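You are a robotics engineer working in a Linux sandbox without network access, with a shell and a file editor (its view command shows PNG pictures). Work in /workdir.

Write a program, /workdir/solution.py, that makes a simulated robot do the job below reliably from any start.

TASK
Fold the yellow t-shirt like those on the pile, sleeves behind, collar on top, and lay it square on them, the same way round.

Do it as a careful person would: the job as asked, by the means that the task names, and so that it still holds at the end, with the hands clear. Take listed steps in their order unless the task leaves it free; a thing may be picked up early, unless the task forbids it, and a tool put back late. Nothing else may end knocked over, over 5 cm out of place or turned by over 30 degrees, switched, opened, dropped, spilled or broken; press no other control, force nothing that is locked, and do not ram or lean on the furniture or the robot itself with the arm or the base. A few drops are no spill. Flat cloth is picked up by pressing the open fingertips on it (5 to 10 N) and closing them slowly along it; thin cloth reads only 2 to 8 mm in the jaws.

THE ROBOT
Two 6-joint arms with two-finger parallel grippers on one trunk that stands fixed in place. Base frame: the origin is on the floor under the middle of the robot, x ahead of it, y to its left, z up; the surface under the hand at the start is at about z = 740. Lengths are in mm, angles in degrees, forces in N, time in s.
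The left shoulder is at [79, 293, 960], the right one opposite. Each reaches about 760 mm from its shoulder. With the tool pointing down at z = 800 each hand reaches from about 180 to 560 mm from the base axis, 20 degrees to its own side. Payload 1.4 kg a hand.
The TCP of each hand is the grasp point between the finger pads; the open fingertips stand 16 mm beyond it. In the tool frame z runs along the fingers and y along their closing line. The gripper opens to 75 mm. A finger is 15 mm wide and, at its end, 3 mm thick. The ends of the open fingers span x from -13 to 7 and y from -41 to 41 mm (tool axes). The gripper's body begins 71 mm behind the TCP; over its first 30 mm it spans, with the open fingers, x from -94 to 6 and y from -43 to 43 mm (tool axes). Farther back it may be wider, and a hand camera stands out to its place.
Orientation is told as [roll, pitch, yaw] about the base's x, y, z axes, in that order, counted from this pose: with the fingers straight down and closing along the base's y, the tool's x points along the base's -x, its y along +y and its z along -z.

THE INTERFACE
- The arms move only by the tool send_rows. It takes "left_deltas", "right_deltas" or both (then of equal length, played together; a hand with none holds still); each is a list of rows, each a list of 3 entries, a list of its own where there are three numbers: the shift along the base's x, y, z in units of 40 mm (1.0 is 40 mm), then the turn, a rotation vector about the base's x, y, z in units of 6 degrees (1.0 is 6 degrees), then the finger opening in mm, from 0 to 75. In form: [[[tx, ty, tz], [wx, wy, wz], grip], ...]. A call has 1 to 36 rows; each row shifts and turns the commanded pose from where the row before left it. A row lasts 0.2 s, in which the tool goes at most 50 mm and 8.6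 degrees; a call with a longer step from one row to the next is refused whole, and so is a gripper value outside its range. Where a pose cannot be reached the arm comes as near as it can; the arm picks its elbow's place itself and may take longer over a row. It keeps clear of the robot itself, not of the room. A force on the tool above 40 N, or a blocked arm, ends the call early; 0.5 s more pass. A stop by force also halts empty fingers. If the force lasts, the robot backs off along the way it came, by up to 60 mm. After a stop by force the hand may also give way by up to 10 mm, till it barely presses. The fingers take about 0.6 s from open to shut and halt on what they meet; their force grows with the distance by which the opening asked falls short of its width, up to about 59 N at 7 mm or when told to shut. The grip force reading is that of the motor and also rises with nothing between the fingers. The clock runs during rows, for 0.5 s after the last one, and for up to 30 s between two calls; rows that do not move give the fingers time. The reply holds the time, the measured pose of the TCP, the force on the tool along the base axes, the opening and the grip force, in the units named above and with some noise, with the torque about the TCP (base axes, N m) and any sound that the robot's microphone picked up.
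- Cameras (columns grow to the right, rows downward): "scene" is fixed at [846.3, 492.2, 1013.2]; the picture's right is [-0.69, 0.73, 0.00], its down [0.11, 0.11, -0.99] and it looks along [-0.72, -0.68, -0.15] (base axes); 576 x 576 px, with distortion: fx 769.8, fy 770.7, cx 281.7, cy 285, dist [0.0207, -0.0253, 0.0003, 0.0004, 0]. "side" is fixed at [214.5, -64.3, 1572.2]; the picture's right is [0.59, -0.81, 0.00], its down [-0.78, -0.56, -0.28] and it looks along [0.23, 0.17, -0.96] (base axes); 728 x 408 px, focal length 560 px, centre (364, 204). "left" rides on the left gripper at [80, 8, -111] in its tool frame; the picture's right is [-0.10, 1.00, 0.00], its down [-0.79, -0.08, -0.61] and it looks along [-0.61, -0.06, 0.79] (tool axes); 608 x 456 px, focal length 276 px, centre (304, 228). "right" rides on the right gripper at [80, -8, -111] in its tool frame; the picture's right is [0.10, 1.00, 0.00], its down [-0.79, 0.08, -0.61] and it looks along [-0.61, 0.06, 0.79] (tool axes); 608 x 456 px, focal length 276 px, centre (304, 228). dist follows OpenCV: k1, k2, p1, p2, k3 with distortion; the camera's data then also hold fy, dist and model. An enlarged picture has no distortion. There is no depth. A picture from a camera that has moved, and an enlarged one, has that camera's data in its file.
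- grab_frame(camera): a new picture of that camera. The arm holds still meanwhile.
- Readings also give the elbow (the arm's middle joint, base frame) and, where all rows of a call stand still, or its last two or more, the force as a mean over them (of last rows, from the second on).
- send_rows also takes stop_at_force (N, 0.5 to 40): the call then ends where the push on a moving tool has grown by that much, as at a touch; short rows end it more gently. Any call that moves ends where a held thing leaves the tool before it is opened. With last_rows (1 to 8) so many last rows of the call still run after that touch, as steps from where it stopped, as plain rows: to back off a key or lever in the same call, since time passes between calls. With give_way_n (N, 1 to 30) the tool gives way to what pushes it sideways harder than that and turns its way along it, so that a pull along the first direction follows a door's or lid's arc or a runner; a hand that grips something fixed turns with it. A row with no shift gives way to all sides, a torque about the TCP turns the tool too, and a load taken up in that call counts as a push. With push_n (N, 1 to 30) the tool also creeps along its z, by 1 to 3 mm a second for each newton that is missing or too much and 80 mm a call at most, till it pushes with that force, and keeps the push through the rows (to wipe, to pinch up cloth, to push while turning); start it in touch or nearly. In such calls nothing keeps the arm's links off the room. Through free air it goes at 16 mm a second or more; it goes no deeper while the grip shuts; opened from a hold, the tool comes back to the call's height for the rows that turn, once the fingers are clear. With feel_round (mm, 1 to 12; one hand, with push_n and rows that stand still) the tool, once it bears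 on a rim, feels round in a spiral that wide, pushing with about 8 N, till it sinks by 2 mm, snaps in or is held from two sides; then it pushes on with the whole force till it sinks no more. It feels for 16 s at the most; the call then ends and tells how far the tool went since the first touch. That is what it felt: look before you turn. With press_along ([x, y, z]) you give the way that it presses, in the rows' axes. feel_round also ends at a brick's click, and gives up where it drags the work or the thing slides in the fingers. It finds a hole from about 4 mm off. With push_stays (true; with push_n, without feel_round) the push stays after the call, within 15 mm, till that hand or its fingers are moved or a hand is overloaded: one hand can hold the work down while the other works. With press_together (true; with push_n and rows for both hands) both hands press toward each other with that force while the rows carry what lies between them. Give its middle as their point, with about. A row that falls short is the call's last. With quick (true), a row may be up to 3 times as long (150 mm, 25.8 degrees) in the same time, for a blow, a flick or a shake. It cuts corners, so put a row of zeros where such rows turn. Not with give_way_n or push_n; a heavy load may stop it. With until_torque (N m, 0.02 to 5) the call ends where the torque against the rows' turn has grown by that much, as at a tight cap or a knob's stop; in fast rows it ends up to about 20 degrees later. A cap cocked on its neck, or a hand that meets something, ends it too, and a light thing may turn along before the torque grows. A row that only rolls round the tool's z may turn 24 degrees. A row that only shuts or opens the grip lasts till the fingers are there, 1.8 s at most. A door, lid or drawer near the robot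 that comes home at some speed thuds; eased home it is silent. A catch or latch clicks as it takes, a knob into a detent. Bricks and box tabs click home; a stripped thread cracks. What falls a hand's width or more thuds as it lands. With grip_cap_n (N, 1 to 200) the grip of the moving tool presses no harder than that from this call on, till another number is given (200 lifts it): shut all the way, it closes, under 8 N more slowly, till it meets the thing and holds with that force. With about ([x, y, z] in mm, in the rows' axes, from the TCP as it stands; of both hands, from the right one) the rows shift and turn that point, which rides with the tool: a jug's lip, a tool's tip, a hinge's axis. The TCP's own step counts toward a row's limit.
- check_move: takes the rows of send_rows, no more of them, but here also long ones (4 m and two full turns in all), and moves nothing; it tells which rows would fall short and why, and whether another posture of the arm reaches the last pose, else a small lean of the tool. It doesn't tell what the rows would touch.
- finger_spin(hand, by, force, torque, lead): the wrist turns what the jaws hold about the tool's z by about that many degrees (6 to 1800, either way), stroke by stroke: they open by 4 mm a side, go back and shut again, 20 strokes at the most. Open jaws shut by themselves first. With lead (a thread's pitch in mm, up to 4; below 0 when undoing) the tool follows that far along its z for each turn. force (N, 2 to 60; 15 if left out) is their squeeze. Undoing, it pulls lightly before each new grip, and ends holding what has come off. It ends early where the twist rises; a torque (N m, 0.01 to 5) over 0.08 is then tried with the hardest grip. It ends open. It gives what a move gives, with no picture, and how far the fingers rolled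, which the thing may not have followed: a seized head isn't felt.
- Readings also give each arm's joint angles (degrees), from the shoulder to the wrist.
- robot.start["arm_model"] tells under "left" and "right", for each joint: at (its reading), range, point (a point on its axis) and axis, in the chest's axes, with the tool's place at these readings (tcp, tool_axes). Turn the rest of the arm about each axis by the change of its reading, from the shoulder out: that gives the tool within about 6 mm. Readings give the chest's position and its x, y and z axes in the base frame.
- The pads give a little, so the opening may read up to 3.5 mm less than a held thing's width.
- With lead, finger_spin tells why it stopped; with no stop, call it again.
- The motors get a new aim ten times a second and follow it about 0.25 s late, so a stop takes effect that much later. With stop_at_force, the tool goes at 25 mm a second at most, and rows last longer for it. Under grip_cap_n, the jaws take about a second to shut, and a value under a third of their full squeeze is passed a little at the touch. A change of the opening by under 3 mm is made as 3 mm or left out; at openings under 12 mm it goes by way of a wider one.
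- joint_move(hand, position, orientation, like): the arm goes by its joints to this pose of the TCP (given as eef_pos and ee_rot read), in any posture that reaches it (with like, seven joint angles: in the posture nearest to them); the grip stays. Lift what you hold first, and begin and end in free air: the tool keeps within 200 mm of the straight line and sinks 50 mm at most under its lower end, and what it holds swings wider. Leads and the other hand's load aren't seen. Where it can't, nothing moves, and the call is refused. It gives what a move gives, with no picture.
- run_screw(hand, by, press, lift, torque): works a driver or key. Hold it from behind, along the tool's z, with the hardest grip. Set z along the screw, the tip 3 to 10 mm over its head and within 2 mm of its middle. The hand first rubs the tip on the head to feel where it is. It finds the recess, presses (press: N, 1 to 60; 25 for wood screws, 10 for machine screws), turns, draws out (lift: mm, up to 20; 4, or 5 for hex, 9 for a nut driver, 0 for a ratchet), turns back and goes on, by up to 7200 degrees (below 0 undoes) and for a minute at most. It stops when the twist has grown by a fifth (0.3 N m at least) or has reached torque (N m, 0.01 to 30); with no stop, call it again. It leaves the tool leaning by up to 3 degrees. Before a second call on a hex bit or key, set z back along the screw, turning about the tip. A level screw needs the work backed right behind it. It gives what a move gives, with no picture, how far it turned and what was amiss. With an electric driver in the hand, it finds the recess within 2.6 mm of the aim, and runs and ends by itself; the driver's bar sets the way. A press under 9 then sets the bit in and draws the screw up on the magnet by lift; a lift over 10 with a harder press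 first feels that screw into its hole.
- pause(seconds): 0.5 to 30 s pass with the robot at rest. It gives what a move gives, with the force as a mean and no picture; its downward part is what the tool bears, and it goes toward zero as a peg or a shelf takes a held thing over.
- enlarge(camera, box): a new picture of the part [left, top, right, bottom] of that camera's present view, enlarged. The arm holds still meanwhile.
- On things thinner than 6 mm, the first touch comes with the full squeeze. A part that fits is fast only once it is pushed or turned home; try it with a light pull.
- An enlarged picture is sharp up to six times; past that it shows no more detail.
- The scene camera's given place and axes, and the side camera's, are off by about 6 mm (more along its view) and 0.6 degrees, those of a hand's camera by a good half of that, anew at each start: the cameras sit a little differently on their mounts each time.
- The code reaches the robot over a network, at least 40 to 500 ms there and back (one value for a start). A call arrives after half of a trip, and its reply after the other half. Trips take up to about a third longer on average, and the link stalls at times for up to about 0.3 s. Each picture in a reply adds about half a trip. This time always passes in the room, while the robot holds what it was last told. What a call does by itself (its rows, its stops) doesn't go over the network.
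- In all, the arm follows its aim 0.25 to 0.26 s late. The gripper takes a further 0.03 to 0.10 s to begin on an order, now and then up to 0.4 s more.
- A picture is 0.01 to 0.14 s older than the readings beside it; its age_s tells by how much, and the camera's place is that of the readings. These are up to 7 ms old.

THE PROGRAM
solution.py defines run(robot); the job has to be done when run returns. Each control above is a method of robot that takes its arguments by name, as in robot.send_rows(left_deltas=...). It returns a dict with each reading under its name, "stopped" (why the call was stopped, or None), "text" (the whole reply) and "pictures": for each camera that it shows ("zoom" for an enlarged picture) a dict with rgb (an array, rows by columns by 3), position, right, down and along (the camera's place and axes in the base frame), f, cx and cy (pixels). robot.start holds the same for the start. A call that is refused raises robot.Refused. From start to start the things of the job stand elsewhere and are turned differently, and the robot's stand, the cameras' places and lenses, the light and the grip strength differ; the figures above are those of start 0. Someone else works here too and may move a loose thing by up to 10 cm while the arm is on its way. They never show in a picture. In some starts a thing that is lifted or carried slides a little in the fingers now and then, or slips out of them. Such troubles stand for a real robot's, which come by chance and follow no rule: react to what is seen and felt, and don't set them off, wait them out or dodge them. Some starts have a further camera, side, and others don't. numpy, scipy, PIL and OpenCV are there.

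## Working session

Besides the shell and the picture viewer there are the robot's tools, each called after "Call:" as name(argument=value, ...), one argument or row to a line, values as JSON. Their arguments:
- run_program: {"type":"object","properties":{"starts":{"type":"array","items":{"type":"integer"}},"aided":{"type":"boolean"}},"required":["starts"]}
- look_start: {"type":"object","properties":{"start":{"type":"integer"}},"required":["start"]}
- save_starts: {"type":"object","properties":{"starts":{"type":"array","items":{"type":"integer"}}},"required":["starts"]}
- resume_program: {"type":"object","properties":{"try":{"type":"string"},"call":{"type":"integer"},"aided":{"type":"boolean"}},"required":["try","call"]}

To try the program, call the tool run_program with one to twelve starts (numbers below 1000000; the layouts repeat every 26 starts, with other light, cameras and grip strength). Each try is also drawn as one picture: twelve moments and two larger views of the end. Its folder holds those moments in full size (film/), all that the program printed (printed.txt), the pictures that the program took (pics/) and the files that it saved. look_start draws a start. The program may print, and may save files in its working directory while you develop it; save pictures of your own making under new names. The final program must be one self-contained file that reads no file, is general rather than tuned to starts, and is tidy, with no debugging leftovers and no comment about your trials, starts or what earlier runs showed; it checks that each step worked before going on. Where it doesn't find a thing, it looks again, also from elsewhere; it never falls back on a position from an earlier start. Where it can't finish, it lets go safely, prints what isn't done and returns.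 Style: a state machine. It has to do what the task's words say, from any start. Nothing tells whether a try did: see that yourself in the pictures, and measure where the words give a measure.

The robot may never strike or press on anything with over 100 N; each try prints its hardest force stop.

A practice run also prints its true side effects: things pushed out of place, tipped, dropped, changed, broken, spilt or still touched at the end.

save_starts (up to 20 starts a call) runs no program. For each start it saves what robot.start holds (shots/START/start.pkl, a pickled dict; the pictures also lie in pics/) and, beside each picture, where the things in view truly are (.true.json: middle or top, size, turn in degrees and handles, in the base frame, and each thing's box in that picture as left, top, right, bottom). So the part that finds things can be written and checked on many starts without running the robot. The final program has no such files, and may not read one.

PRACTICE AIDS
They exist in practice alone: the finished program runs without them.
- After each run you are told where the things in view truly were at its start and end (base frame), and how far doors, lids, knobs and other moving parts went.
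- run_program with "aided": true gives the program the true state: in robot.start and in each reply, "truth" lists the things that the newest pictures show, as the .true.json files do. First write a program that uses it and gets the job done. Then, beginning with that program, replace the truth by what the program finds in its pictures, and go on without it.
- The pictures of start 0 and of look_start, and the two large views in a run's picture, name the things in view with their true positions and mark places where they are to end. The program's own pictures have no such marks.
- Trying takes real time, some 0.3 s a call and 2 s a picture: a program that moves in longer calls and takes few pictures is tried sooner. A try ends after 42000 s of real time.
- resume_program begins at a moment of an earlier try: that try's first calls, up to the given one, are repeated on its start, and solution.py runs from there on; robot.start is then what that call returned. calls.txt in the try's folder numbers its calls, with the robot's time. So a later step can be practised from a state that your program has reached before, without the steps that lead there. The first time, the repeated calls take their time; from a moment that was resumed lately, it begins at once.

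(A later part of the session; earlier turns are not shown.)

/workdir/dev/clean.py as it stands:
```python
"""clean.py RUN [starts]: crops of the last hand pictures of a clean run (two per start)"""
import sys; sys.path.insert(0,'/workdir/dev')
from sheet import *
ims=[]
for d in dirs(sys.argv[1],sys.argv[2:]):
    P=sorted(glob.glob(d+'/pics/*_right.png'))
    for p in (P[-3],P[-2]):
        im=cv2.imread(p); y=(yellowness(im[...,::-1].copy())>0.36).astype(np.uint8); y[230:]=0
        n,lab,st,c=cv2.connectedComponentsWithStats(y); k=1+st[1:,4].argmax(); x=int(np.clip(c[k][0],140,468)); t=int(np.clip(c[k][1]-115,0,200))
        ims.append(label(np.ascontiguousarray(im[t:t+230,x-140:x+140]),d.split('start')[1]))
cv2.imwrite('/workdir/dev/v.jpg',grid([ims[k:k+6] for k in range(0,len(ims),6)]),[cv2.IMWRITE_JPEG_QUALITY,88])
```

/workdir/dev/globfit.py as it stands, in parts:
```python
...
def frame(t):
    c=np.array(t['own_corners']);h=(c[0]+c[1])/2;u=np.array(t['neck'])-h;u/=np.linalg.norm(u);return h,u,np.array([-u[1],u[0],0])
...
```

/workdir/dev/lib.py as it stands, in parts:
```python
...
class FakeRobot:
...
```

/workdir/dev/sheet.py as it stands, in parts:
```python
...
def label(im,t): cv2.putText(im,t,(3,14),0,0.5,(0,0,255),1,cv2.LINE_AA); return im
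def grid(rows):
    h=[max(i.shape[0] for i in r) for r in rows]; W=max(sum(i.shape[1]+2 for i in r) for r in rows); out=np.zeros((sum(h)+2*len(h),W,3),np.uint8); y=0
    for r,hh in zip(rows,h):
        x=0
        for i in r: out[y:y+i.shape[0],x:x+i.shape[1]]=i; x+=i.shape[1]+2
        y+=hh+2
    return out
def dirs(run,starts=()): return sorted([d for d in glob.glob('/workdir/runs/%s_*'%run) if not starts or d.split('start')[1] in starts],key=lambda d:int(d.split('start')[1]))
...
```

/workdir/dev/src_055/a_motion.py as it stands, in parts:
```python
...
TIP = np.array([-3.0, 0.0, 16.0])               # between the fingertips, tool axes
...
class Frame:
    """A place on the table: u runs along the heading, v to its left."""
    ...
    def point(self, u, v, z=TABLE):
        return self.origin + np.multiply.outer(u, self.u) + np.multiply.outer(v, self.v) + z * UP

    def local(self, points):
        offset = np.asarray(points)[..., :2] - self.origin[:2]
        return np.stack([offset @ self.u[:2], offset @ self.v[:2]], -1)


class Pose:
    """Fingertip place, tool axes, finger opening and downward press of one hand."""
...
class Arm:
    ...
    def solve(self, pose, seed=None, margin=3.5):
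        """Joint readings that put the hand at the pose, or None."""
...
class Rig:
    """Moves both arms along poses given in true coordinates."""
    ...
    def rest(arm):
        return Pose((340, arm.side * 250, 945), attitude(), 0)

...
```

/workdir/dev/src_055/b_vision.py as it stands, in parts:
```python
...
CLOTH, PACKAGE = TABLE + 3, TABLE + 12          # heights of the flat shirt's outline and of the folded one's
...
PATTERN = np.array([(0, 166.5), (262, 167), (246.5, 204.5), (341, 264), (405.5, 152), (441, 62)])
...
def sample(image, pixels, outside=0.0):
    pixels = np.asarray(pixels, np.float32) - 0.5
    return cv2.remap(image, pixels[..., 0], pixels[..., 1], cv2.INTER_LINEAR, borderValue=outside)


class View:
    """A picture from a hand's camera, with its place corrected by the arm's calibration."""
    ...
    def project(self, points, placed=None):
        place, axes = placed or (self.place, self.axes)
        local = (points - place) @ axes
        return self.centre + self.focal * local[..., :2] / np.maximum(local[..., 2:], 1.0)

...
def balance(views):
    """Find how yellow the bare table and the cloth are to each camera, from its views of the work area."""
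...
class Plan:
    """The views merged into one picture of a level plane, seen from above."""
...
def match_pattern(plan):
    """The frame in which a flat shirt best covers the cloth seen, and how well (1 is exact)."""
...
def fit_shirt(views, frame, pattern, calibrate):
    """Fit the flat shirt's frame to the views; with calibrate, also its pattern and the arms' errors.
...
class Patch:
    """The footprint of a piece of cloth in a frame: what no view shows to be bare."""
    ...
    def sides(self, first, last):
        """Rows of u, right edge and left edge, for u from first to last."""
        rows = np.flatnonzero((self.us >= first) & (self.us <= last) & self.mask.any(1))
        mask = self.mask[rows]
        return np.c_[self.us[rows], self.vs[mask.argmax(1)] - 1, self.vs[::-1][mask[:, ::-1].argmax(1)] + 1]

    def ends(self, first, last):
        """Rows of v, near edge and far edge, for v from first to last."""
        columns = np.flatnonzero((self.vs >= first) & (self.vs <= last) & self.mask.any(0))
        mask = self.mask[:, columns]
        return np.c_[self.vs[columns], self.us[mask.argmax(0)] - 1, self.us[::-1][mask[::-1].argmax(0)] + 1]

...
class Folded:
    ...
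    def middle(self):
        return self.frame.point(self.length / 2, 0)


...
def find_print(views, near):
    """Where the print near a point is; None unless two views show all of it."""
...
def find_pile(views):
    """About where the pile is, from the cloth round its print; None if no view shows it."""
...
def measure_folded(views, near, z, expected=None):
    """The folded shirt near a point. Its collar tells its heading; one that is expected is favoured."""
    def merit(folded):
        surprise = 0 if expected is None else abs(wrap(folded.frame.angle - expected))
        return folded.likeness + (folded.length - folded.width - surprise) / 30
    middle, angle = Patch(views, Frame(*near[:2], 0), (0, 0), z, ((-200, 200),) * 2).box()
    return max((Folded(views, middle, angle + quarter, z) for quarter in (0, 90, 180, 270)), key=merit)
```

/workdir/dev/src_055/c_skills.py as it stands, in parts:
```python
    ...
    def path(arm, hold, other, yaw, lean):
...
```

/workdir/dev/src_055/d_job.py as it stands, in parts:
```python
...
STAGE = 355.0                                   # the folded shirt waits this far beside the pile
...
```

```bash
cd /workdir; python3 dev/clean.py 055; ls runs/055_start2964 runs/055_start2964/film
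```

```text
runs/055_start2964:
calls.txt
film
film.png
pics
printed.txt
solution.py

runs/055_start2964/film:
00_0s.png
01_18s.png
02_43s.png
03_61s.png
04_89s.png
05_113s.png
06_141s.png
07_167s.png
08_211s.png
09_250s.png
10_316s.png
11_354s.png
```

View /workdir/dev/v.jpg

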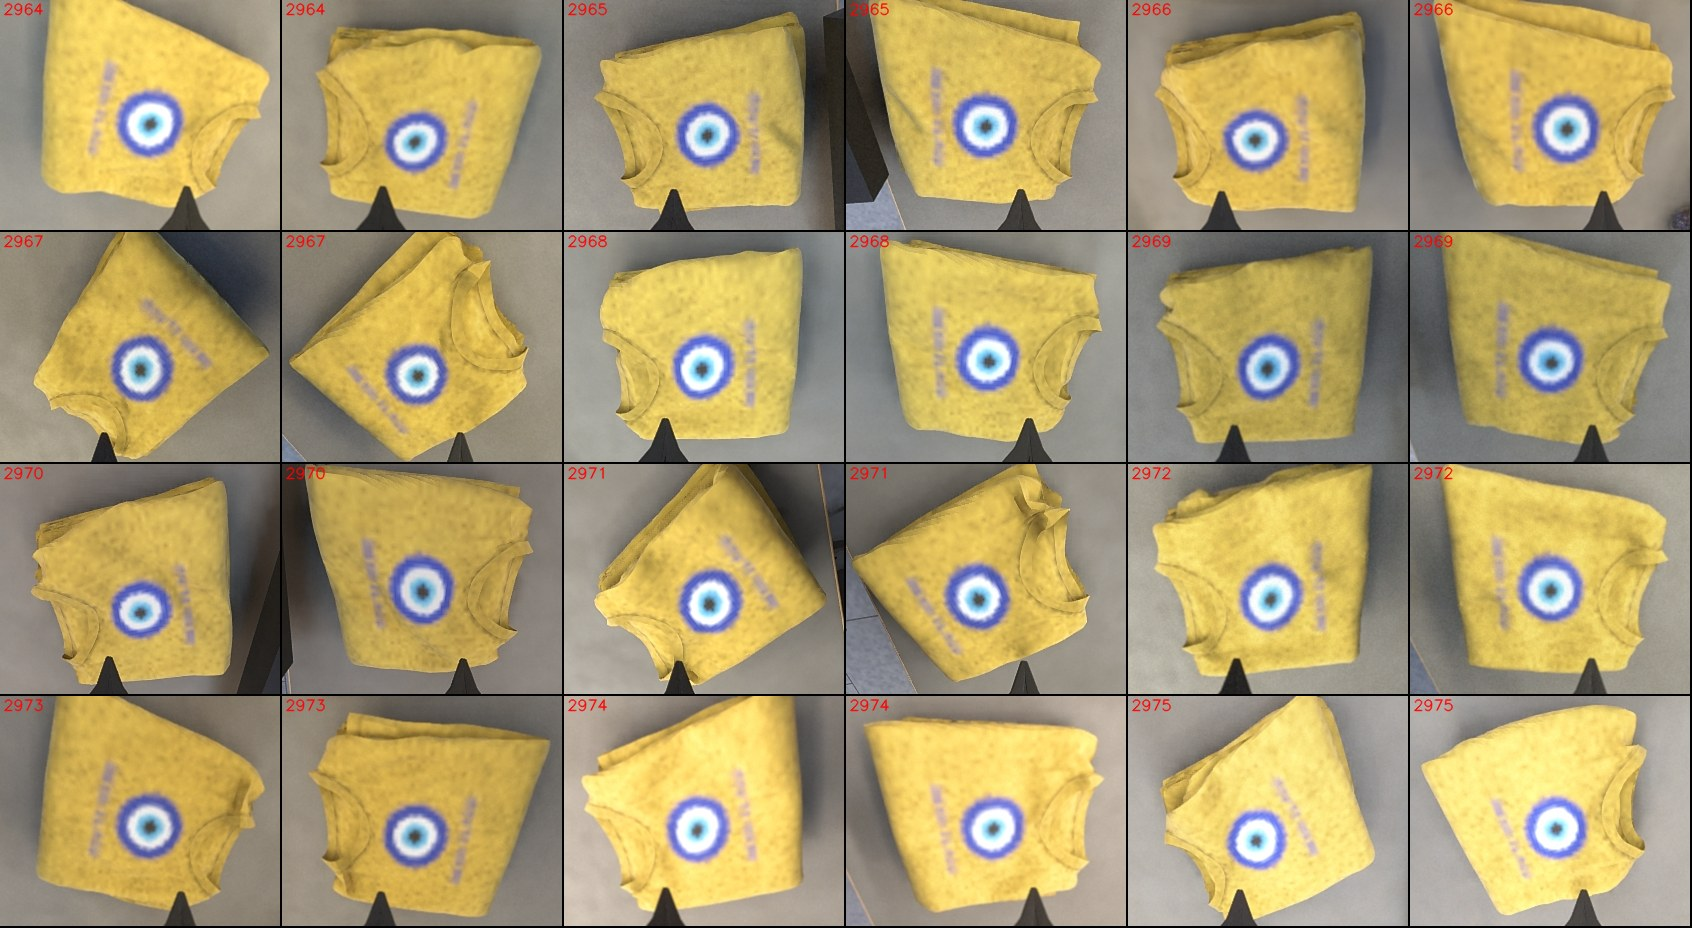

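```bash
cd /workdir; ls runs/055_start2964/pics | tail -12; cat runs/055_start2964/pics/$(ls runs/055_start2964/pics | grep json | tail -1); echo; tail -22 runs/055_start2964/calls.txt | cut -c1-220; cat dev/t34.py; cat dev/sheet.py | head -60
```

```text
299_right.json
299_right.png
303_right.json
303_right.png
322_right.json
322_right.png
326_right.json
326_right.png
330_right.json
330_right.png
334_right.json
334_right.png
{"position": [369.1, -433.3, 1121.3], "right": [-0.986, 0.1111, -0.1246], "down": [0.0014, 0.752, 0.6593], "along": [0.1669, 0.6499, -0.7415], "f": 275.5, "cx": 304.0, "cy": 228.0, "age_s": 0.023}
279 321.6 s send_rows
280 323.4 s send_rows
281 330.5 s send_rows
282 333.8 s send_rows
283 333.9 s check_move
284 337.2 s send_rows
285 338.3 s pause
286 338.4 s grab_frame
287 338.6 s check_move
288 339.6 s send_rows
289 340.8 s pause
290 340.9 s grab_frame
291 341.1 s check_move
292 347.0 s send_rows
293 348.1 s pause
294 348.2 s grab_frame
295 348.4 s check_move
296 349.5 s send_rows
297 350.6 s pause
298 350.7 s grab_frame
299 351.0 s check_move
300 354.2 s send_rows
"""true corners of the laid shirt in the true frame of the pile's top shirt"""
import sys; sys.path.insert(0,'/workdir/dev')
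from sheet import *
A=[]
def order(F,t):
    c=F.local(np.array(t['k'])); o=c-c.mean(0); return c[np.argsort(np.arctan2(o[:,1],o[:,0]))]
for run in sys.argv[1:]:
  for d in dirs(run):
    T=truths(d); t=list(T.values())[-1]; s=[t for k,t in T.items() if 'check_strip' in k][-1]
    F=Frame(*t['pile'][0][:2],t['pile'][1]+90); c=order(F,t); n=F.local(np.array(t['neck'])); e=order(Frame(0,0,0),s)
    r=np.r_[c.ravel(),n,n[0]+15-(c[0,0]+c[3,0])/2,np.ptp(c[:,1]),np.degrees(np.arctan2(c[0,0]-c[3,0],c[3,1]-c[0,1])),e[3,1]-e[0,1],e[2,1]-e[1,1]]; A.append(r)
    print(d[-4:],'(%4.0f %4.0f) (%4.0f %4.0f) (%4.0f %4.0f) (%4.0f %4.0f) neck %3.0f %3.0f L %3.0f W %3.0f rot %3.0f | strip hem %3.0f sh %3.0f'%tuple(r))
print(np.mean(A,0).round().astype(int)); print(np.std(A,0).round().astype(int))
"""contact sheet: sheet.py RUN kind[,kind] [starts...] ; one column per start, one row per picked look"""
import sys,re,ast; sys.path.insert(0,'/workdir/dev')
from lib import *
exec(open('/workdir/dev/relief.py').read())
def truths(d):
    out={}
    for l in open(d+'/out.txt'):
        if l.startswith('TRUTH') and not l.startswith('TRUTH trace'): out[l.split()[1]]=ast.literal_eval(l[l.index('{'):])
    return out
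def top(V,f,span,z,cell=1.25,power=12,one=None):
    us=np.arange(span[0][1],span[0][0],-cell); vs=np.arange(span[1][1],span[1][0],-cell)
    P=f.point(*np.meshgrid(us,vs,indexing='ij'),z); im=0; tot=0
    for v in (V if one is None else [V[one]]):
        px,o=v.project(P),P-v.place
        w=(sample(v.clear,px)>.99)*(o@v.axes[:,2]>30)*(o[...,2]**2/(o**2).sum(-1))**power
        im=im+w[...,None]*sample(v.rgb,px); tot=tot+w
    return np.ascontiguousarray((im/np.maximum(tot,1e-30)[...,None]).astype(np.uint8)[...,::-1])
def label(im,t): cv2.putText(im,t,(3,14),0,0.5,(0,0,255),1,cv2.LINE_AA); return im
def grid(rows):
    h=[max(i.shape[0] for i in r) for r in rows]; W=max(sum(i.shape[1]+2 for i in r) for r in rows); out=np.zeros((sum(h)+2*len(h),W,3),np.uint8); y=0
    for r,hh in zip(rows,h):
        x=0
        for i in r: out[y:y+i.shape[0],x:x+i.shape[1]]=i; x+=i.shape[1]+2
        y+=hh+2
    return out
def dirs(run,starts=()): return sorted([d for d in glob.glob('/workdir/runs/%s_*'%run) if not starts or d.split('start')[1] in starts],key=lambda d:int(d.split('start')[1]))
def looks(d,kind): return sorted(glob.glob(d+'/v_??_%s.pkl'%kind))
if __name__=='__main__':
    rows=[]
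    for spec in sys.argv[2].split(','):
        kind,i=spec.split(':'); row=[]
        for d in dirs(sys.argv[1],sys.argv[3:]):
            L=looks(d,kind)
            try: p=L[int(i)]
            except IndexError: continue
            rig,V=load_views(p); n=d.split('start')[1]
            if kind in('check_side','check_strip','check_flat'):
                x0=250 if kind!='check_strip' else 205
                t=truths(d).get(os.path.basename(p)[2:-4]); y=t['neck'][1] if t else 10
                im=top(V,Frame(x0,y/2+5,0),((0,500),(-135,135)),748,1.9)
            else:
                t=truths(d)[os.path.basename(p)[2:-4]]; c=np.array(t['centre'] if kind!='inspect' else t['pile'][0]); z=765 if kind!='inspect' else 825
                a=0 if kind!='inspect' else t['pile'][1]+90
                im=top(V,Frame(*c[:2],a),((-150,150),(-140,140)),z,1.6)
            row.append(label(im,n+' '+os.path.basename(p)[2:4]))
        rows.append(row)
    cv2.imwrite('/workdir/dev/v.jpg',grid(rows),[cv2.IMWRITE_JPEG_QUALITY,88])
```

View /workdir/runs/055_start2971/film.png

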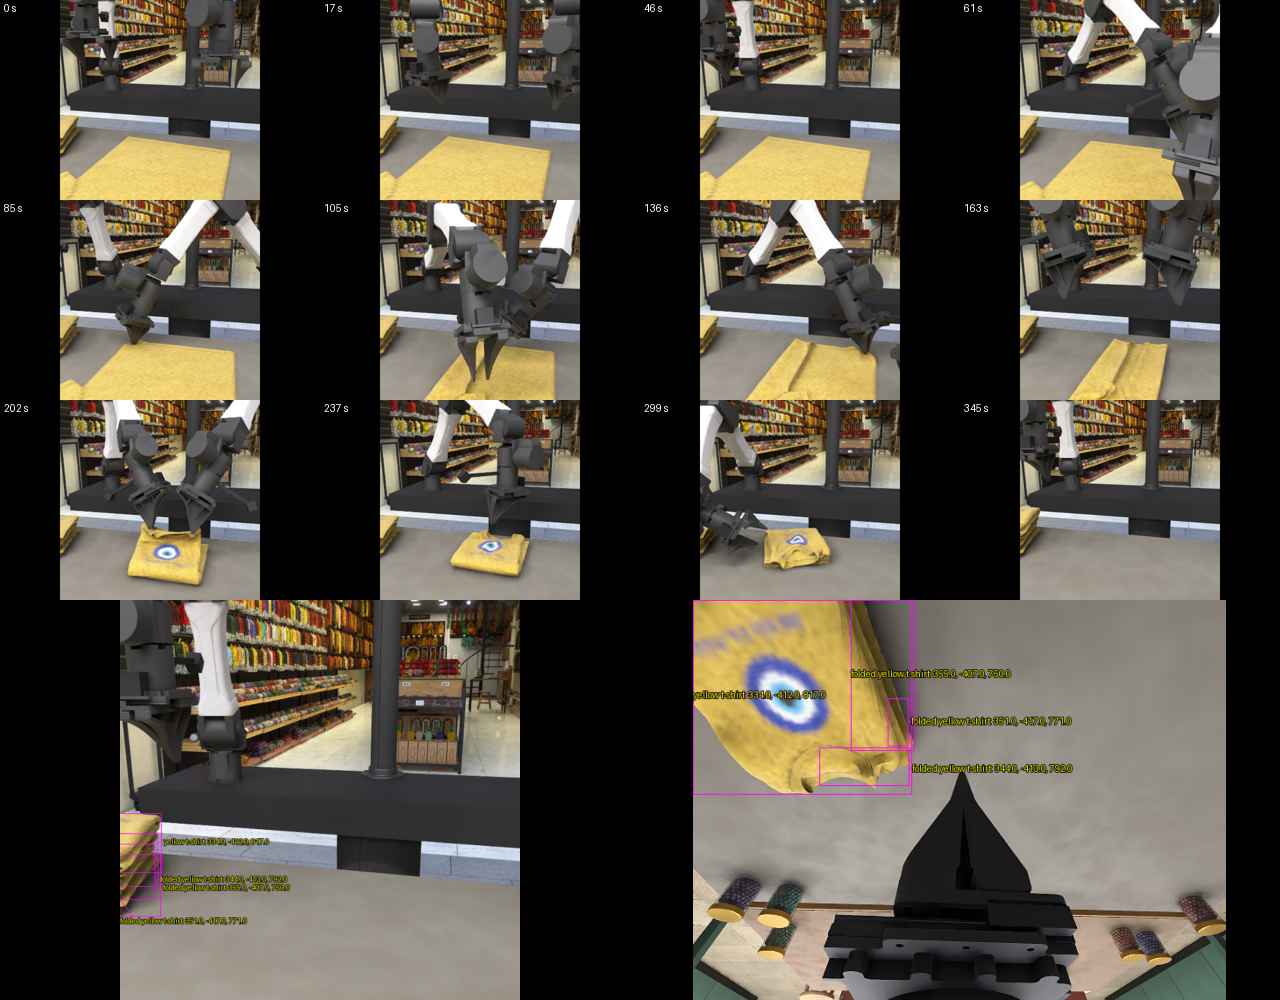

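Call:
save_starts(
  starts=[2964,2965,2966,2967,2968,2969,2970,2971,2972,2973,2974,2975],
)

```text
shots/2964: start.pkl, pics/000_scene.true.json, pics/000_right.true.json, pics/000_left.true.json, pics/000_side.true.json
shots/2965: start.pkl, pics/000_scene.true.json, pics/000_right.true.json, pics/000_left.true.json, pics/000_side.true.json
shots/2966: start.pkl, pics/000_scene.true.json, pics/000_right.true.json, pics/000_left.true.json, pics/000_side.true.json
shots/2967: start.pkl, pics/000_scene.true.json, pics/000_right.true.json, pics/000_left.true.json, pics/000_side.true.json
shots/2968: start.pkl, pics/000_scene.true.json, pics/000_right.true.json, pics/000_left.true.json, pics/000_side.true.json
shots/2969: start.pkl, pics/000_scene.true.json, pics/000_right.true.json, pics/000_left.true.json, pics/000_side.true.json
shots/2970: start.pkl, pics/000_scene.true.json, pics/000_right.true.json, pics/000_left.true.json, pics/000_side.true.json
shots/2971: start.pkl, pics/000_scene.true.json, pics/000_right.true.json, pics/000_left.true.json, pics/000_side.true.json
shots/2972: start.pkl, pics/000_scene.true.json, pics/000_right.true.json, pics/000_left.true.json, pics/000_side.true.json
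shots/2973: start.pkl, pics/000_scene.true.json, pics/000_right.true.json, pics/000_left.true.json, pics/000_side.true.json
shots/2974: start.pkl, pics/000_scene.true.json, pics/000_right.true.json, pics/000_left.true.json, pics/000_side.true.json
shots/2975: start.pkl, pics/000_scene.true.json, pics/000_right.true.json, pics/000_left.true.json, pics/000_side.true.json
```

```bash
cd /workdir; cat dev/lib.py; cat dev/relief.py; cat dev/fin.py; ls runs/055_start2964/pics | grep png | tr '\n' ' '; cat dev/hook.py | head -130
```

```text
import glob,pickle,sys,os
src=''.join(open(f).read() for f in sorted(glob.glob('/workdir/src/[a-y]_*.py')))
exec(compile(src,'src','exec'))
class FakeRobot:
    def __init__(s,st): s.start=st
def truth_frame(t):
    c=np.array(t['own_corners']);h=(c[0]+c[1])/2
    return Frame(h[0],h[1],bearing(np.array(t['neck'])-h))
np.set_printoptions(linewidth=200,formatter={'float':lambda v:'%6.1f'%v})
def load_views(path, start=None):
    n=int(path.split('_start')[1].split('/')[0]); st=pickle.load(open('/workdir/shots/%d/start.pkl'%(n%26),'rb'))
    rig=Rig(FakeRobot(st)); V=[]
    for name,q,err,rgb,f,c,mp,ma,clear in pickle.load(open(path,'rb')):
        v=View.__new__(View); v.arm=getattr(rig,name); v.arm.errors=err; v.q=q; v.rgb=rgb; v.focal=f; v.centre=c; v.mount_place=mp; v.mount_axes=ma
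        v.clear=clear.astype(np.float32); v.yellow=yellowness(rgb); v.locate(); V.append(v)
    return rig,V
_load_views=load_views
def load_views(path, start=None):
    rig,V=_load_views(path)
    if 'balance' in globals():
        r0,V0=_load_views(sorted(glob.glob(os.path.dirname(path)+'/v_01_*.pkl'))[0]); balance(V0)
        rig.left.tones,rig.right.tones=r0.left.tones,r0.right.tones
    return rig,V


class Relief:
    """Heights over a part of a frame, from where the weave agrees between pictures of one hand."""
    CELL = 2.5

    def __init__(self, views, frame, span, heights):
        self.frame = frame
        self.us, self.vs = (np.arange(low, high + 1, self.CELL) for low, high in span)
        flat = frame.point(*np.meshgrid(self.us, self.vs, indexing="ij"), 0)
        greys = {view: np.log(cv2.GaussianBlur(view.rgb[..., :2].sum(2, np.float32), (0, 0), 0.7) + 20)
                 for view in views}
        scores = np.array([self.agreement(greys, flat + z * UP) for z in heights])
        best = self.smoothed(-scores).argmin(0)
        self.height = cv2.medianBlur(np.float32(heights[best]), 5)
        self.score = np.take_along_axis(scores, best[None], 0)[0]
        self.points = flat + self.height[..., None] * UP
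        cloth, bare = np.zeros((2,) + best.shape)
        for view in views:
            pixels = view.project(self.points)
            clear, yellow = sample(view.clear, pixels) > 0.99, sample(view.yellow, pixels) > 0.3
            cloth, bare = cloth + (clear & yellow), bare + (clear & ~yellow)
        self.cloth = cloth > 2 * bare

    @staticmethod
    def agreement(greys, points):
        def blur(image, sigma=2.2):
            return cv2.GaussianBlur(image, (0, 0), sigma)
        sums = {}
        for view, grey in greys.items():
            pixels = view.project(points)
            clear = np.float32(sample(view.clear, pixels) > 0.99)
            weave = sample(grey, pixels)
            weave -= blur(weave, 1.8)
            weave *= clear / (np.sqrt(blur(weave * weave, 1.8)) + 0.004)
            sums[view.arm] = sums.get(view.arm, 0) + np.array([weave, weave ** 2, clear])
        together = sum(total ** 2 - squares for total, squares, _ in sums.values())
        pairs = sum(count ** 2 - count for _, _, count in sums.values())
        return blur(together) / np.maximum(blur(pairs), 1)

    @staticmethod
    def smoothed(costs, step=0.06, jump=0.9):
        """Costs summed along rows and columns, with a price on changes of height."""
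        total = np.zeros_like(costs)
        for axis in (1, 2):
            for way in (1, -1):
                before = np.zeros_like(np.moveaxis(costs, axis, 0)[0])
                for cost, summed in zip(np.moveaxis(costs, axis, 0)[::way], np.moveaxis(total, axis, 0)[::way]):
                    before = np.minimum(before - before.min(0), jump)
                    for shift in (1, 2):
                        before[shift:] = np.minimum(before[shift:], before[:-shift] + step * shift)
                        before[:-shift] = np.minimum(before[:-shift], before[shift:] + step * shift)
                    before = before + cost
                    summed += before
        return total
"""fin.py RUN kind:i [starts] : left half from the view over the left edge, right half likewise"""
import sys; sys.path.insert(0,'/workdir/dev')
from sheet import *
kind,i=sys.argv[2].split(':'); ims=[]
for d in dirs(sys.argv[1],sys.argv[3:]):
    L=looks(d,kind)
    if not L: continue
    p=L[int(i)]; rig,V=load_views(p)
    l=[l for l in open(d+'/out.txt') if l.startswith('PILE' if kind=='inspect' else 'PACKAGE')][-1 if kind=='inspect' else int(i)]; x=[float(w) for w in re.findall(r'-?\d+\.?\d*',l)]
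    z=x[-1]+27 if kind=='inspect' else 766; f=Frame(*x[:3]); us=np.arange(145,-145,-1.); vs=np.arange(135,-135,-1.)
    P=f.point(*np.meshgrid(us,vs,indexing='ij'),z); im=tot=0
    for v in V:
        px=v.project(P); w=(sample(v.clear,px)>.99)*np.exp(-np.abs(f.local(v.place)[1]-vs)[None]/4-abs(f.local(v.place)[0])/8)
        im=im+w[...,None]*sample(v.rgb,px); tot=tot+w
    im=np.ascontiguousarray((im/np.maximum(tot,1e-200)[...,None]).astype(np.uint8)[...,::-1])
    for (a,b) in ((45,38),(225,38),(45,252),(225,252)): cv2.drawMarker(im,(a,b),(0,0,255),0,8)
    ims.append(label(im,d.split('start')[1]))
cv2.imwrite('/workdir/dev/v.jpg',grid([ims[k:k+6] for k in range(0,len(ims),6)]),[cv2.IMWRITE_JPEG_QUALITY,88])
000_left.png 000_right.png 000_scene.png 000_side.png 004_left.png 005_right.png 010_left.png 011_right.png 016_left.png 017_right.png 021_left.png 022_right.png 027_left.png 028_right.png 035_right.png 039_right.png 045_right.png 049_right.png 070_left.png 071_right.png 075_left.png 076_right.png 082_left.png 096_right.png 111_left.png 112_right.png 116_left.png 117_right.png 123_right.png 136_left.png 153_left.png 154_right.png 158_left.png 159_right.png 175_left.png 176_right.png 180_left.png 181_right.png 185_left.png 186_right.png 199_left.png 200_right.png 210_right.png 214_right.png 219_right.png 223_right.png 228_right.png 240_right.png 244_right.png 249_right.png 253_right.png 257_right.png 269_right.png 273_right.png 278_right.png 282_right.png 286_right.png 290_right.png 295_right.png 299_right.png 303_right.png 322_right.png 326_right.png 330_right.png 334_right.png 

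# ---- development harness
import os, glob, pickle, time, traceback
START = int(os.path.basename(os.getcwd()).split('start')[1].split('_')[0]) if 'start' in os.path.basename(os.getcwd()) else 0
OUT = open('out.txt', 'w', buffering=1)
np.set_printoptions(linewidth=200, formatter={'float': lambda v: '%.1f' % v})
def say(*a): print(*a, file=OUT)
RESUME = None; STOP = None; TRACE = (); SNAPS = {}
class Halt(BaseException): pass
class Spy:
    def __init__(s, robot): s.r = robot; s.start = robot.start; s.n = 0; s.truth = {}; s.clock = 0; s.note(robot.start); s.state = ''; s.k = 0
    def note(s, r):
        for t in r.get('truth') or []:
            if 'own_corners' in t: s.truth['shirt'] = t
            elif 'folded' in t['name'] and t['centre'][2] > 785: s.truth['pile'] = t
    def tell(s, label):
        t = s.truth.get('shirt')
        if t: say('TRUTH', label, dict(c=np.array(t['own_corners']).round().astype(int).tolist(), neck=t['neck'], top=t['top_z'], centre=t.get('centre'), size=t.get('size'), k=t['corners'], pile=[s.truth.get('pile', {}).get(k) for k in ('centre', 'yaw')]))
    def snap(s, cam, name):
        try: p = s.grab_frame(camera=cam)['pictures'][cam]['rgb']
        except Exception: return
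        cv2.imwrite('s_%03d_%s.jpg' % (s.n, name), p[..., ::-1])
    def zoom(s, rig, arm, name):
        x, y = s.box; p = s.enlarge(camera=arm.name, box=[x - 90, y - 70, x + 90, y + 70])['pictures']['zoom']['rgb']
        cv2.imwrite('s_%03d_%s.jpg' % (s.n, name), p[::-1, ::-1, ::-1])
    def __getattr__(s, name):
        f = getattr(s.r, name)
        if name == 'Refused': return f
        def call(**k):
            r = f(**k); s.n += 1; s.note(r)
            if name in ('send_rows', 'joint_move', 'pause'):
                s.clock = r['clock']
                say('  #%d %s t=%.1f' % (s.n, name[:5], r['clock']), *['%s %s %s g%.1f F%s' % (h[0], np.array(r[h + '_eef_pos']), np.array(r[h + '_ee_rot']), r[h + '_finger_gap'], np.array(r[h + '_ft_force'])) for h in ('left', 'right') if h + '_deltas' in k or k.get('hand') == h], r['stopped'] or '', [r[x] for x in r if 'reach' in x] or '')
            if name == 'check_move' and 'every row is in reach' not in r['text']: say('  #%d check' % s.n, r['text'][:260].replace('\n', ' '))
            return r
        return call
def freeze(o):
    if isinstance(o, Arm): return ('arm', o.name)
    if isinstance(o, (Frame, Pose, Folded, Patch, View)): return ('obj', type(o).__name__, {k: freeze(v) for k, v in o.__dict__.items() if k != 'yellow'})
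    if isinstance(o, list): return [freeze(x) for x in o]
    return o
def thaw(o, rig):
    if isinstance(o, tuple) and len(o) and isinstance(o[0], str):
        if o[0] == 'arm': return getattr(rig, o[1])
        if o[0] == 'obj':
            c = globals()[o[1]]; x = c.__new__(c); x.__dict__.update({k: thaw(v, rig) for k, v in o[2].items()})
            if o[1] == 'View': x.yellow = yellowness(x.rgb)
            return x
    if isinstance(o, list): return [thaw(x, rig) for x in o]
    return o
def keep(name, V):
    pickle.dump([(v.arm.name, v.q, v.arm.errors, v.rgb, v.focal, v.centre, v.mount_place, v.mount_axes, v.clear.astype(np.uint8)) for v in V], open('v_%s.pkl' % name, 'wb'))
def report(s, f, label):
    if 'pile' not in s.truth: return
    t, p = s.truth['shirt'], s.truth['pile']; L = lambda q: (f.frame.local(np.array(q, float)) - (f.length / 2, 0)).round().astype(int).tolist()
    say('REP', label, 'hem', L(t['own_corners'][:2]), 'slv', L(t['own_corners'][2:]), 'neck', L(t['neck']), 'c', L(t['centre']), 'top', int(t['top_z']), *(('pile', L(p['centre']), '%.0f' % wrap(p['yaw'] + 90 - f.frame.angle)) if label != 'package' else ()))
def overhang(job, views):
    pile = job.pile; patch = Patch(views, pile.frame, (110, 0), job.top[2] + 8, ((-120, 340), (-220, 220)))
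    right, left = np.median(patch.sides(20, pile.length - 45)[:, 1:], 0) * (-1, 1) - pile.width / 2
    return np.array([-np.median(patch.ends(-60, 60)[:, 1]), patch.collar()[0] - pile.length, right, left])
def mark_of(job, views):
    m = find_print(views, np.r_[job.pile.middle()[:2], job.top[2] + 22])
    return None if m is None else np.r_[job.pile.frame.local(m) - job.pile.frame.local(job.top), m[2] - job.top[2]]
def brief(p): return None if p is None else '%s %.1f L %.0f W %.0f neck %.0f like %.1f' % (p.middle()[:2], p.frame.angle, p.length, p.width, 0, p.likeness)
def after(name, call):
    f = globals()[name]
    def g(*a, **k):
        r = f(*a, **k); call(r, *a, **k); return r
    globals()[name] = g
def looked(V, rig, *a):
    s = rig.robot; s.V = V; s.k += 1; keep('%02d_%s' % (s.k, s.state), V); s.tell('%02d_%s' % (s.k, s.state))
after('look', looked)
after('fit_shirt', lambda r, *a: say('FIT', r[0].origin[:2], '%.1f share %.2f' % (r[0].angle, r[2])))
after('pinch', lambda r, rig, g: say('PINCH', [(a.name, a.gap) for a in g]))
after('scoop', lambda r, rig, arm, *a: (say('SCOOP', arm.gap, arm.goal.tip)))
_missing = Patch.missing
def missing(p, v): r = _missing(p, v); say('MISSING %.2f' % r); return r
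Patch.missing = missing
_smooth = smooth_out
def smooth_out(rig, arm, outward):
    say('NOTE lag', Frame(0, 0, bearing(outward) + 90).local(arm.pose().tip - arm.goal.tip), '%.1f' % (arm.pose().tip[2] - arm.goal.tip[2])); _smooth(rig, arm, outward)
after('collar_path', lambda r, arm, held, strip, length, pull, sideways, lean, roll: arm.side > 0 and say('COLLAR', lean, roll, '%.0f %.0f' % (length, pull)))
after('lower_length', lambda r, V, f: (say('LOWER', r), keep('lower%d' % len(glob.glob('v_lower*')), V)))
_follow = Rig.follow
def follow(rig, paths, **k):
    s = rig.robot
    _follow(rig, paths, **k)
    if s.state in TRACE and s.state != 'lay_on' and any(a.gap > 0.6 and a.goal.grip in (0, 24, 30) for a in paths): s.snap('scene', s.state); s.tell('trace')
Rig.follow = follow
def watched(name):
    f = getattr(Job, name)
    def state(job):
        s = job.rig.robot; s.state = name; say('STATE', name, 'call', s.n, 't %.0f' % s.clock)
        data = dict(state=name, k=s.k, job={k: freeze(v) for k, v in job.__dict__.items() if k not in ('rig', 'views', 'find_shirt')}, views=freeze(job.views) if name == 'fold_side' and len(job.sides) == 1 else [],
                    arms={a.name: {k: freeze(v) for k, v in a.__dict__.items()} for a in job.rig.arms})
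        pickle.dump(data, open('st_%03d_%s.pkl' % (s.n, name), 'wb'))
        if STOP and STOP(job, name): raise Halt()
        try: r = f(job)
        except Exception as e: say('TROUBLE', name, repr(e)); say([t.name for t in traceback.extract_tb(e.__traceback__)][2:]); raise
        if name in ('find_pile', 'check_pile'): say('PILE', brief(job.pile), job.top[2])
        if name in ('check_strip',) or r is not None and r.__name__ == 'draw_in': say('STRIP', brief(job.strip), job.strip.patch.sides(10, 420)[::25, 1:].T.astype(int).tolist())
        if name == 'check_package': say('PACKAGE', brief(job.package))
        if name == 'inspect': say('OVERHANG', overhang(job, s.V)); say('MARK', mark_of(job, s.V)); report(s, job.pile, 'final')
        if name == 'check_package': report(s, job.package, 'package')
        if name == 'find_shirt': say('ERRORS', job.rig.left.errors, job.rig.right.errors)
        return r
    state.__name__ = name; setattr(Job, name, state)
for _n in [k for k, v in vars(Job).items() if callable(v) and k not in ('__init__', 'run', 'second_look', 'measure_pile', 'fold_lines', 'stage') and v.__code__.co_argcount == 1]: watched(_n)
def variant(k): pass
def run(robot):
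    spy = Spy(robot); variant(START // 26); job = None
    if RESUME and type(robot).__name__ != 'Dry':
        folder, call = RESUME(robot.start); path = sorted(glob.glob('/workdir/runs/%s/st_%03d_*.pkl' % (folder, call)), key=os.path.getmtime)[0]; data = pickle.load(open(path, 'rb'))
        spy.start = {**pickle.load(open('/workdir/shots/%d/start.pkl' % (START % 26), 'rb')), **robot.start}; spy.n = call; spy.k = data['k']
        job = Job(spy)
        for a in job.rig.arms: a.__dict__.update({k: thaw(v, job.rig) for k, v in data['arms'][a.name].items()}); a.read(robot.start)
        job.__dict__.update({k: thaw(v, job.rig) for k, v in data['job'].items()}); job.views = thaw(data['views'], job.rig)
        job.visits[data['state']] -= 1; job.find_shirt = getattr(job, data['state'])
    try: (job or Job(spy)).run()
    except Halt: pass
    except Exception as e: say(traceback.format_exc()); print('CRASH', repr(e)[:150])
```

```bash
cd /workdir; cat > dev/meas.py <<'EOF'
"""meas.py RUN [starts]: measure a clean run from its recorded pictures (needs shots/START)"""
import sys,json; sys.path.insert(0,'/workdir/dev')
from sheet import *
from multiprocessing import Pool
def one(d):
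    n=d.split('start')[1]; st=pickle.load(open('/workdir/shots/%s/start.pkl'%n,'rb')); rig=Rig(FakeRobot(st)); mount={}
    for a in rig.arms:
        v=View(rig,a,st['pictures'][a.name]); mount[a]=v.mount_place,v.mount_axes
    def load(p):
        a=getattr(rig,p[:-4].split('_')[-1]); j=json.load(open(p[:-4]+'.json')); j['rgb']=cv2.imread(p)[...,::-1].copy()
        tool=Rotation.from_matrix(np.array([j['right'],j['down'],j['along']]).T@mount[a][1].T).as_matrix(); tcp=np.array(j['position'])-tool@mount[a][0]
        e=a.errors; a.errors=np.zeros(15); q=a.solve(Pose(tcp+tool@TIP,tool,0),a.zero,margin=-3); a.errors=e; a.q=q
        return a,j
    P=[p for p in sorted(glob.glob(d+'/pics/*.png')) if '/000_' not in p]; V=[]
    for k in range(0,10,2):
        L=[load(p) for p in P[k:k+2]]; V+=[View(rig,a,j) for a,j in L]
    balance(V); fit_shirt(V,match_pattern(Plan(V))[0],PATTERN,True)
    rig.left.q=rig.left.solve(rig.rest(rig.left),rig.left.zero)
    get=lambda ps:[View(rig,*load(p)) for p in ps]
    E,B,K=get(P[-4:]),get(P[-9:-5]),get(P[-13:-9])
    near=find_pile(B); mark=find_print(B,np.r_[near[:2],802]); pile=measure_folded(B,mark,mark[2]-5)
    m=np.r_[pile.frame.point(pile.length/2,STAGE)[:2],PACKAGE+12]; pk=measure_folded(K,m,PACKAGE,pile.frame.angle)
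    patch=Patch(E,pile.frame,(110,0),mark[2]+8,((-120,340),(-220,220)))
    s=patch.sides(-np.inf,np.inf); e=patch.ends(-np.inf,np.inf); b=pile.patch.sides(-np.inf,np.inf); c=pile.patch.ends(-np.inf,np.inf)
    over=[c[:,1].min()-e[:,1].min(),e[:,2].max()-c[:,2].max(),b[:,1].min()-s[:,1].min(),s[:,2].max()-b[:,2].max()]
    pr=find_print(E,np.r_[pile.middle()[:2],mark[2]+22]); off=None if pr is None else np.r_[pile.frame.local(pr)-pile.frame.local(mark),pr[2]-mark[2]].round().astype(int)
    f=Frame(*pile.middle()[:2],pile.frame.angle); us=np.arange(150,-150,-.75); vs=np.arange(140,-140,-.75)
    Q=f.point(*np.meshgrid(us,vs,indexing='ij'),mark[2]+22); im=tot=0
    for v in E:
        px=v.project(Q); w=(sample(v.clear,px)>.99)*np.exp(-np.abs(f.local(v.place)[1]-vs)[None]/4-abs(f.local(v.place)[0])/8)
        im=im+w[...,None]*sample(v.rgb,px); tot=tot+w
    im=np.ascontiguousarray((im/np.maximum(tot,1e-200)[...,None]).astype(np.uint8)[...,::-1])
    for g,col in ((0,(0,0,255)),(25,(255,0,0))):
        h,w=(pile.length/2+g)/.75,(pile.width/2+g)/.75; cv2.rectangle(im,(int(140/.75-w),int(200-h)),(int(140/.75+w),int(200+h)),col,1)
    return '%s pile %.0fx%.0f folded %.0fx%.0f | beyond pile (near far right left) %s | print off %s'%(n,pile.length,pile.width,pk.length,pk.width,np.round(over).astype(int),off),label(im,n)
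if __name__=='__main__':
    R=Pool(4).map(one,dirs(sys.argv[1],sys.argv[2:])); ims=[r[1] for r in R]
    for r in R: print(r[0])
    cv2.imwrite('/workdir/dev/v.jpg',grid([ims[k:k+4] for k in range(0,len(ims),4)]),[cv2.IMWRITE_JPEG_QUALITY,88])
EOF
python3 dev/meas.py 055
```

```text
multiprocessing.pool.RemoteTraceback: 
"""
Traceback (most recent call last):
  File "/workdir/dev/meas.py", line 22, in one
    m=np.r_[pile.frame.point(pile.length/2,STAGE)[:2],PACKAGE+12]; pk=measure_folded(K,m,PACKAGE,pile.frame.angle)
                                                                      ~~~~~~~~~~~~~~^^^^^^^^^^^^^^^^^^^^^^^^^^^^^^
  File "src", line 767, in measure_folded
  File "src", line 639, in __init__
lib.Trouble: the shirt is not where it should be
"""

The above exception was the direct cause of the following exception:

Traceback (most recent call last):
  File "/workdir/dev/meas.py", line 37, in <module>
    R=Pool(4).map(one,dirs(sys.argv[1],sys.argv[2:])); ims=[r[1] for r in R]
lib.Trouble: the shirt is not where it should be
```

View /workdir/dev/v.jpg

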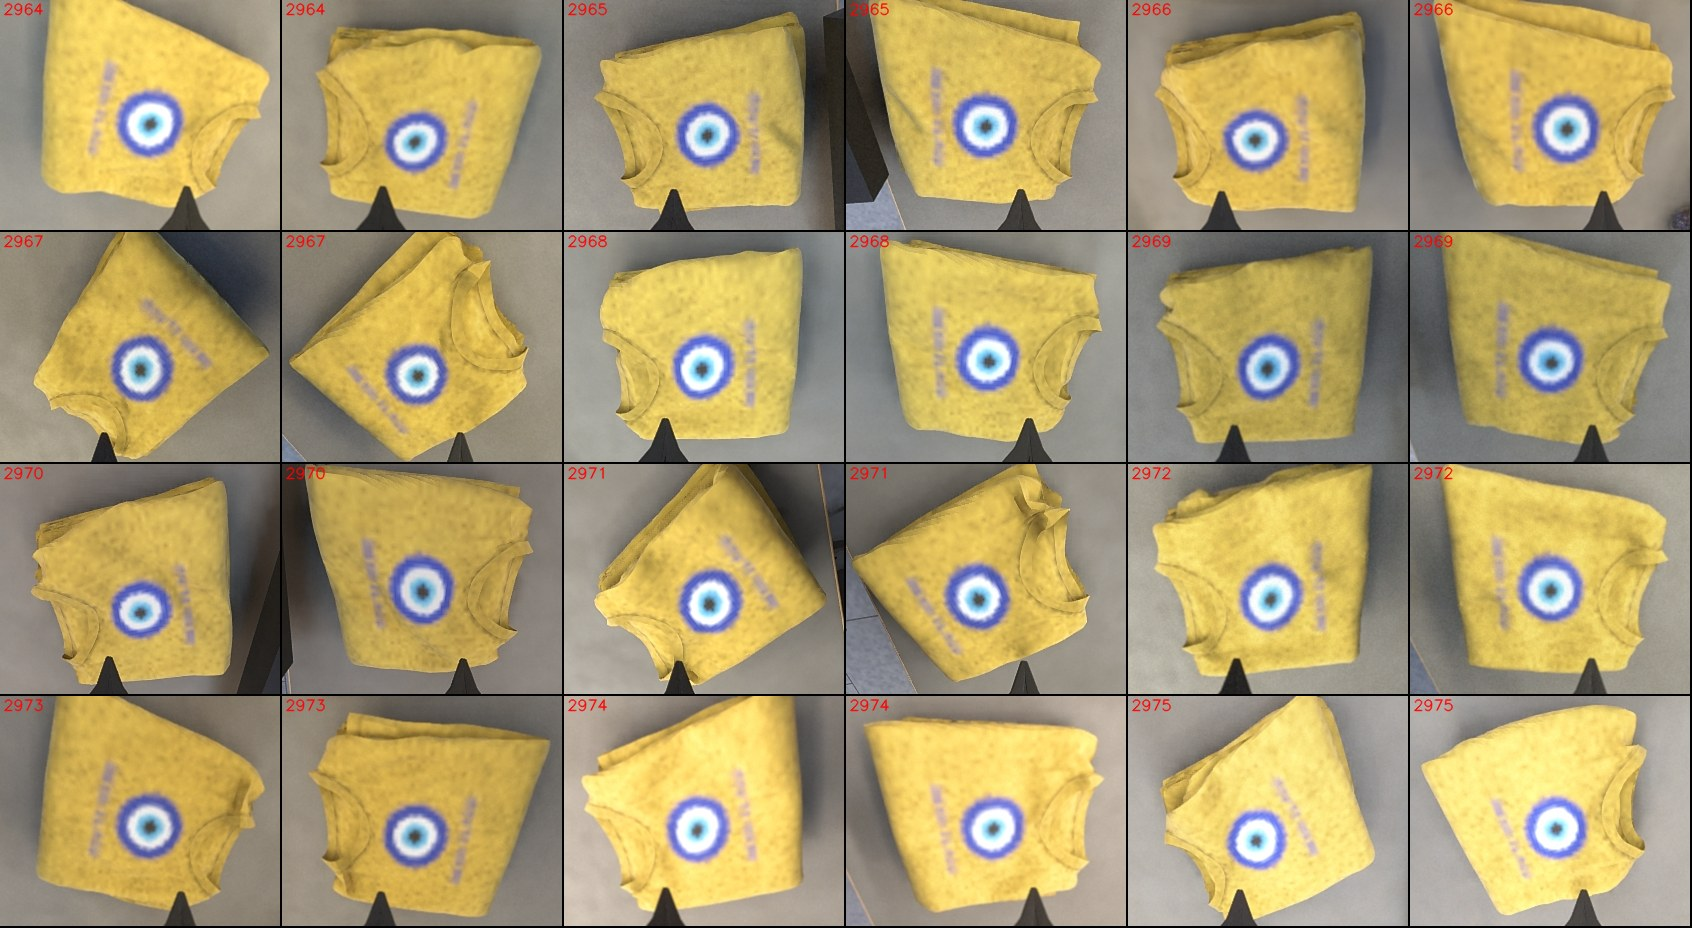

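```bash
cd /workdir; cat > /tmp/t.py <<'EOF'
import sys; sys.path.insert(0,'/workdir/dev')
from meas import *
import traceback
for d in dirs('055'):
    try: print(one(d)[0])
    except Exception as e:
        tb=e.__traceback__.tb_next.tb_frame.f_locals
        print(d,repr(e),tb['pile'].middle(),tb['pile'].frame.angle,[v.place for v in tb['K']],[os.path.basename(p) for p in tb['P'][-14:]])
EOF
python3 /tmp/t.py
```

```text
2964 pile 216x182 folded 218x188 | beyond pile (near far right left) [4 4 4 4] | print off [ 5  0 30]
2965 pile 216x180 folded 226x194 | beyond pile (near far right left) [-4  6  2 10] | print off [10 -6 27]
2966 pile 216x182 folded 223x186 | beyond pile (near far right left) [ 6  4  0 14] | print off [ 6 -1 30]
/workdir/runs/055_start2967 Trouble('the shirt is not where it should be') [ 318.3 -135.4  740.0] 24.913118117472777 [array([ 186.1,  -87.3, 1080.9]), array([ 248.2,  -53.0, 1078.1]), array([ 386.1, -234.6, 1079.5]), array([ 323.6, -271.1, 1077.9])] ['228_right.png', '240_right.png', '244_right.png', '248_right.png', '253_right.png', '257_right.png', '261_right.png', '266_right.png', '270_right.png', '274_right.png', '291_right.png', '295_right.png', '300_right.png', '304_right.png']
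2968 pile 216x182 folded 217x188 | beyond pile (near far right left) [0 4 4 6] | print off [ 3 -2 30]
2969 pile 217x182 folded 217x176 | beyond pile (near far right left) [2 2 2 8] | print off [ 2 -4 29]
2970 pile 214x182 folded 211x196 | beyond pile (near far right left) [-2 -2  2 16] | print off [ 4  5 29]
2971 pile 215x178 folded 216x174 | beyond pile (near far right left) [-2  2  2  4] | print off [ 4  3 32]
2972 pile 218x182 folded 215x196 | beyond pile (near far right left) [ 2  2 10  2] | print off [ 1 -1 28]
2973 pile 218x182 folded 218x202 | beyond pile (near far right left) [2 6 6 6] | print off [ 6 -3 27]
2974 pile 216x182 folded 223x190 | beyond pile (near far right left) [ 4  8 30  0] | print off [ 5 -5 27]
2975 pile 216x182 folded 198x186 | beyond pile (near far right left) [ 4  4 24 12] | print off [17 -2 30]
```

```bash
cd /workdir; sed -i 's/near=find_pile(B);/near=find_pile(E);/' dev/meas.py; python3 dev/meas.py 055
```

```text
2964 pile 216x182 folded 218x188 | beyond pile (near far right left) [4 4 4 4] | print off [ 5  0 30]
2965 pile 216x180 folded 227x194 | beyond pile (near far right left) [-4  6  2 10] | print off [10 -6 27]
2966 pile 216x182 folded 224x186 | beyond pile (near far right left) [ 4  4  0 14] | print off [ 6 -1 30]
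2967 pile 214x174 folded 213x174 | beyond pile (near far right left) [8 2 2 8] | print off [-2  3 32]
2968 pile 216x182 folded 215x188 | beyond pile (near far right left) [0 4 4 6] | print off [ 3 -2 30]
2969 pile 218x182 folded 217x176 | beyond pile (near far right left) [2 4 2 8] | print off [ 2 -4 29]
2970 pile 215x182 folded 210x196 | beyond pile (near far right left) [-2 -2  0 16] | print off [ 4  5 29]
2971 pile 215x178 folded 216x174 | beyond pile (near far right left) [-2  2  2  4] | print off [ 4  3 31]
2972 pile 218x182 folded 215x196 | beyond pile (near far right left) [ 2  2 10  2] | print off [ 1 -1 28]
2973 pile 218x182 folded 219x202 | beyond pile (near far right left) [2 8 6 8] | print off [ 6 -3 27]
2974 pile 216x182 folded 224x190 | beyond pile (near far right left) [ 4  8 30  0] | print off [ 5 -5 27]
2975 pile 215x182 folded 199x186 | beyond pile (near far right left) [ 4  4 24 12] | print off [17 -2 30]
```

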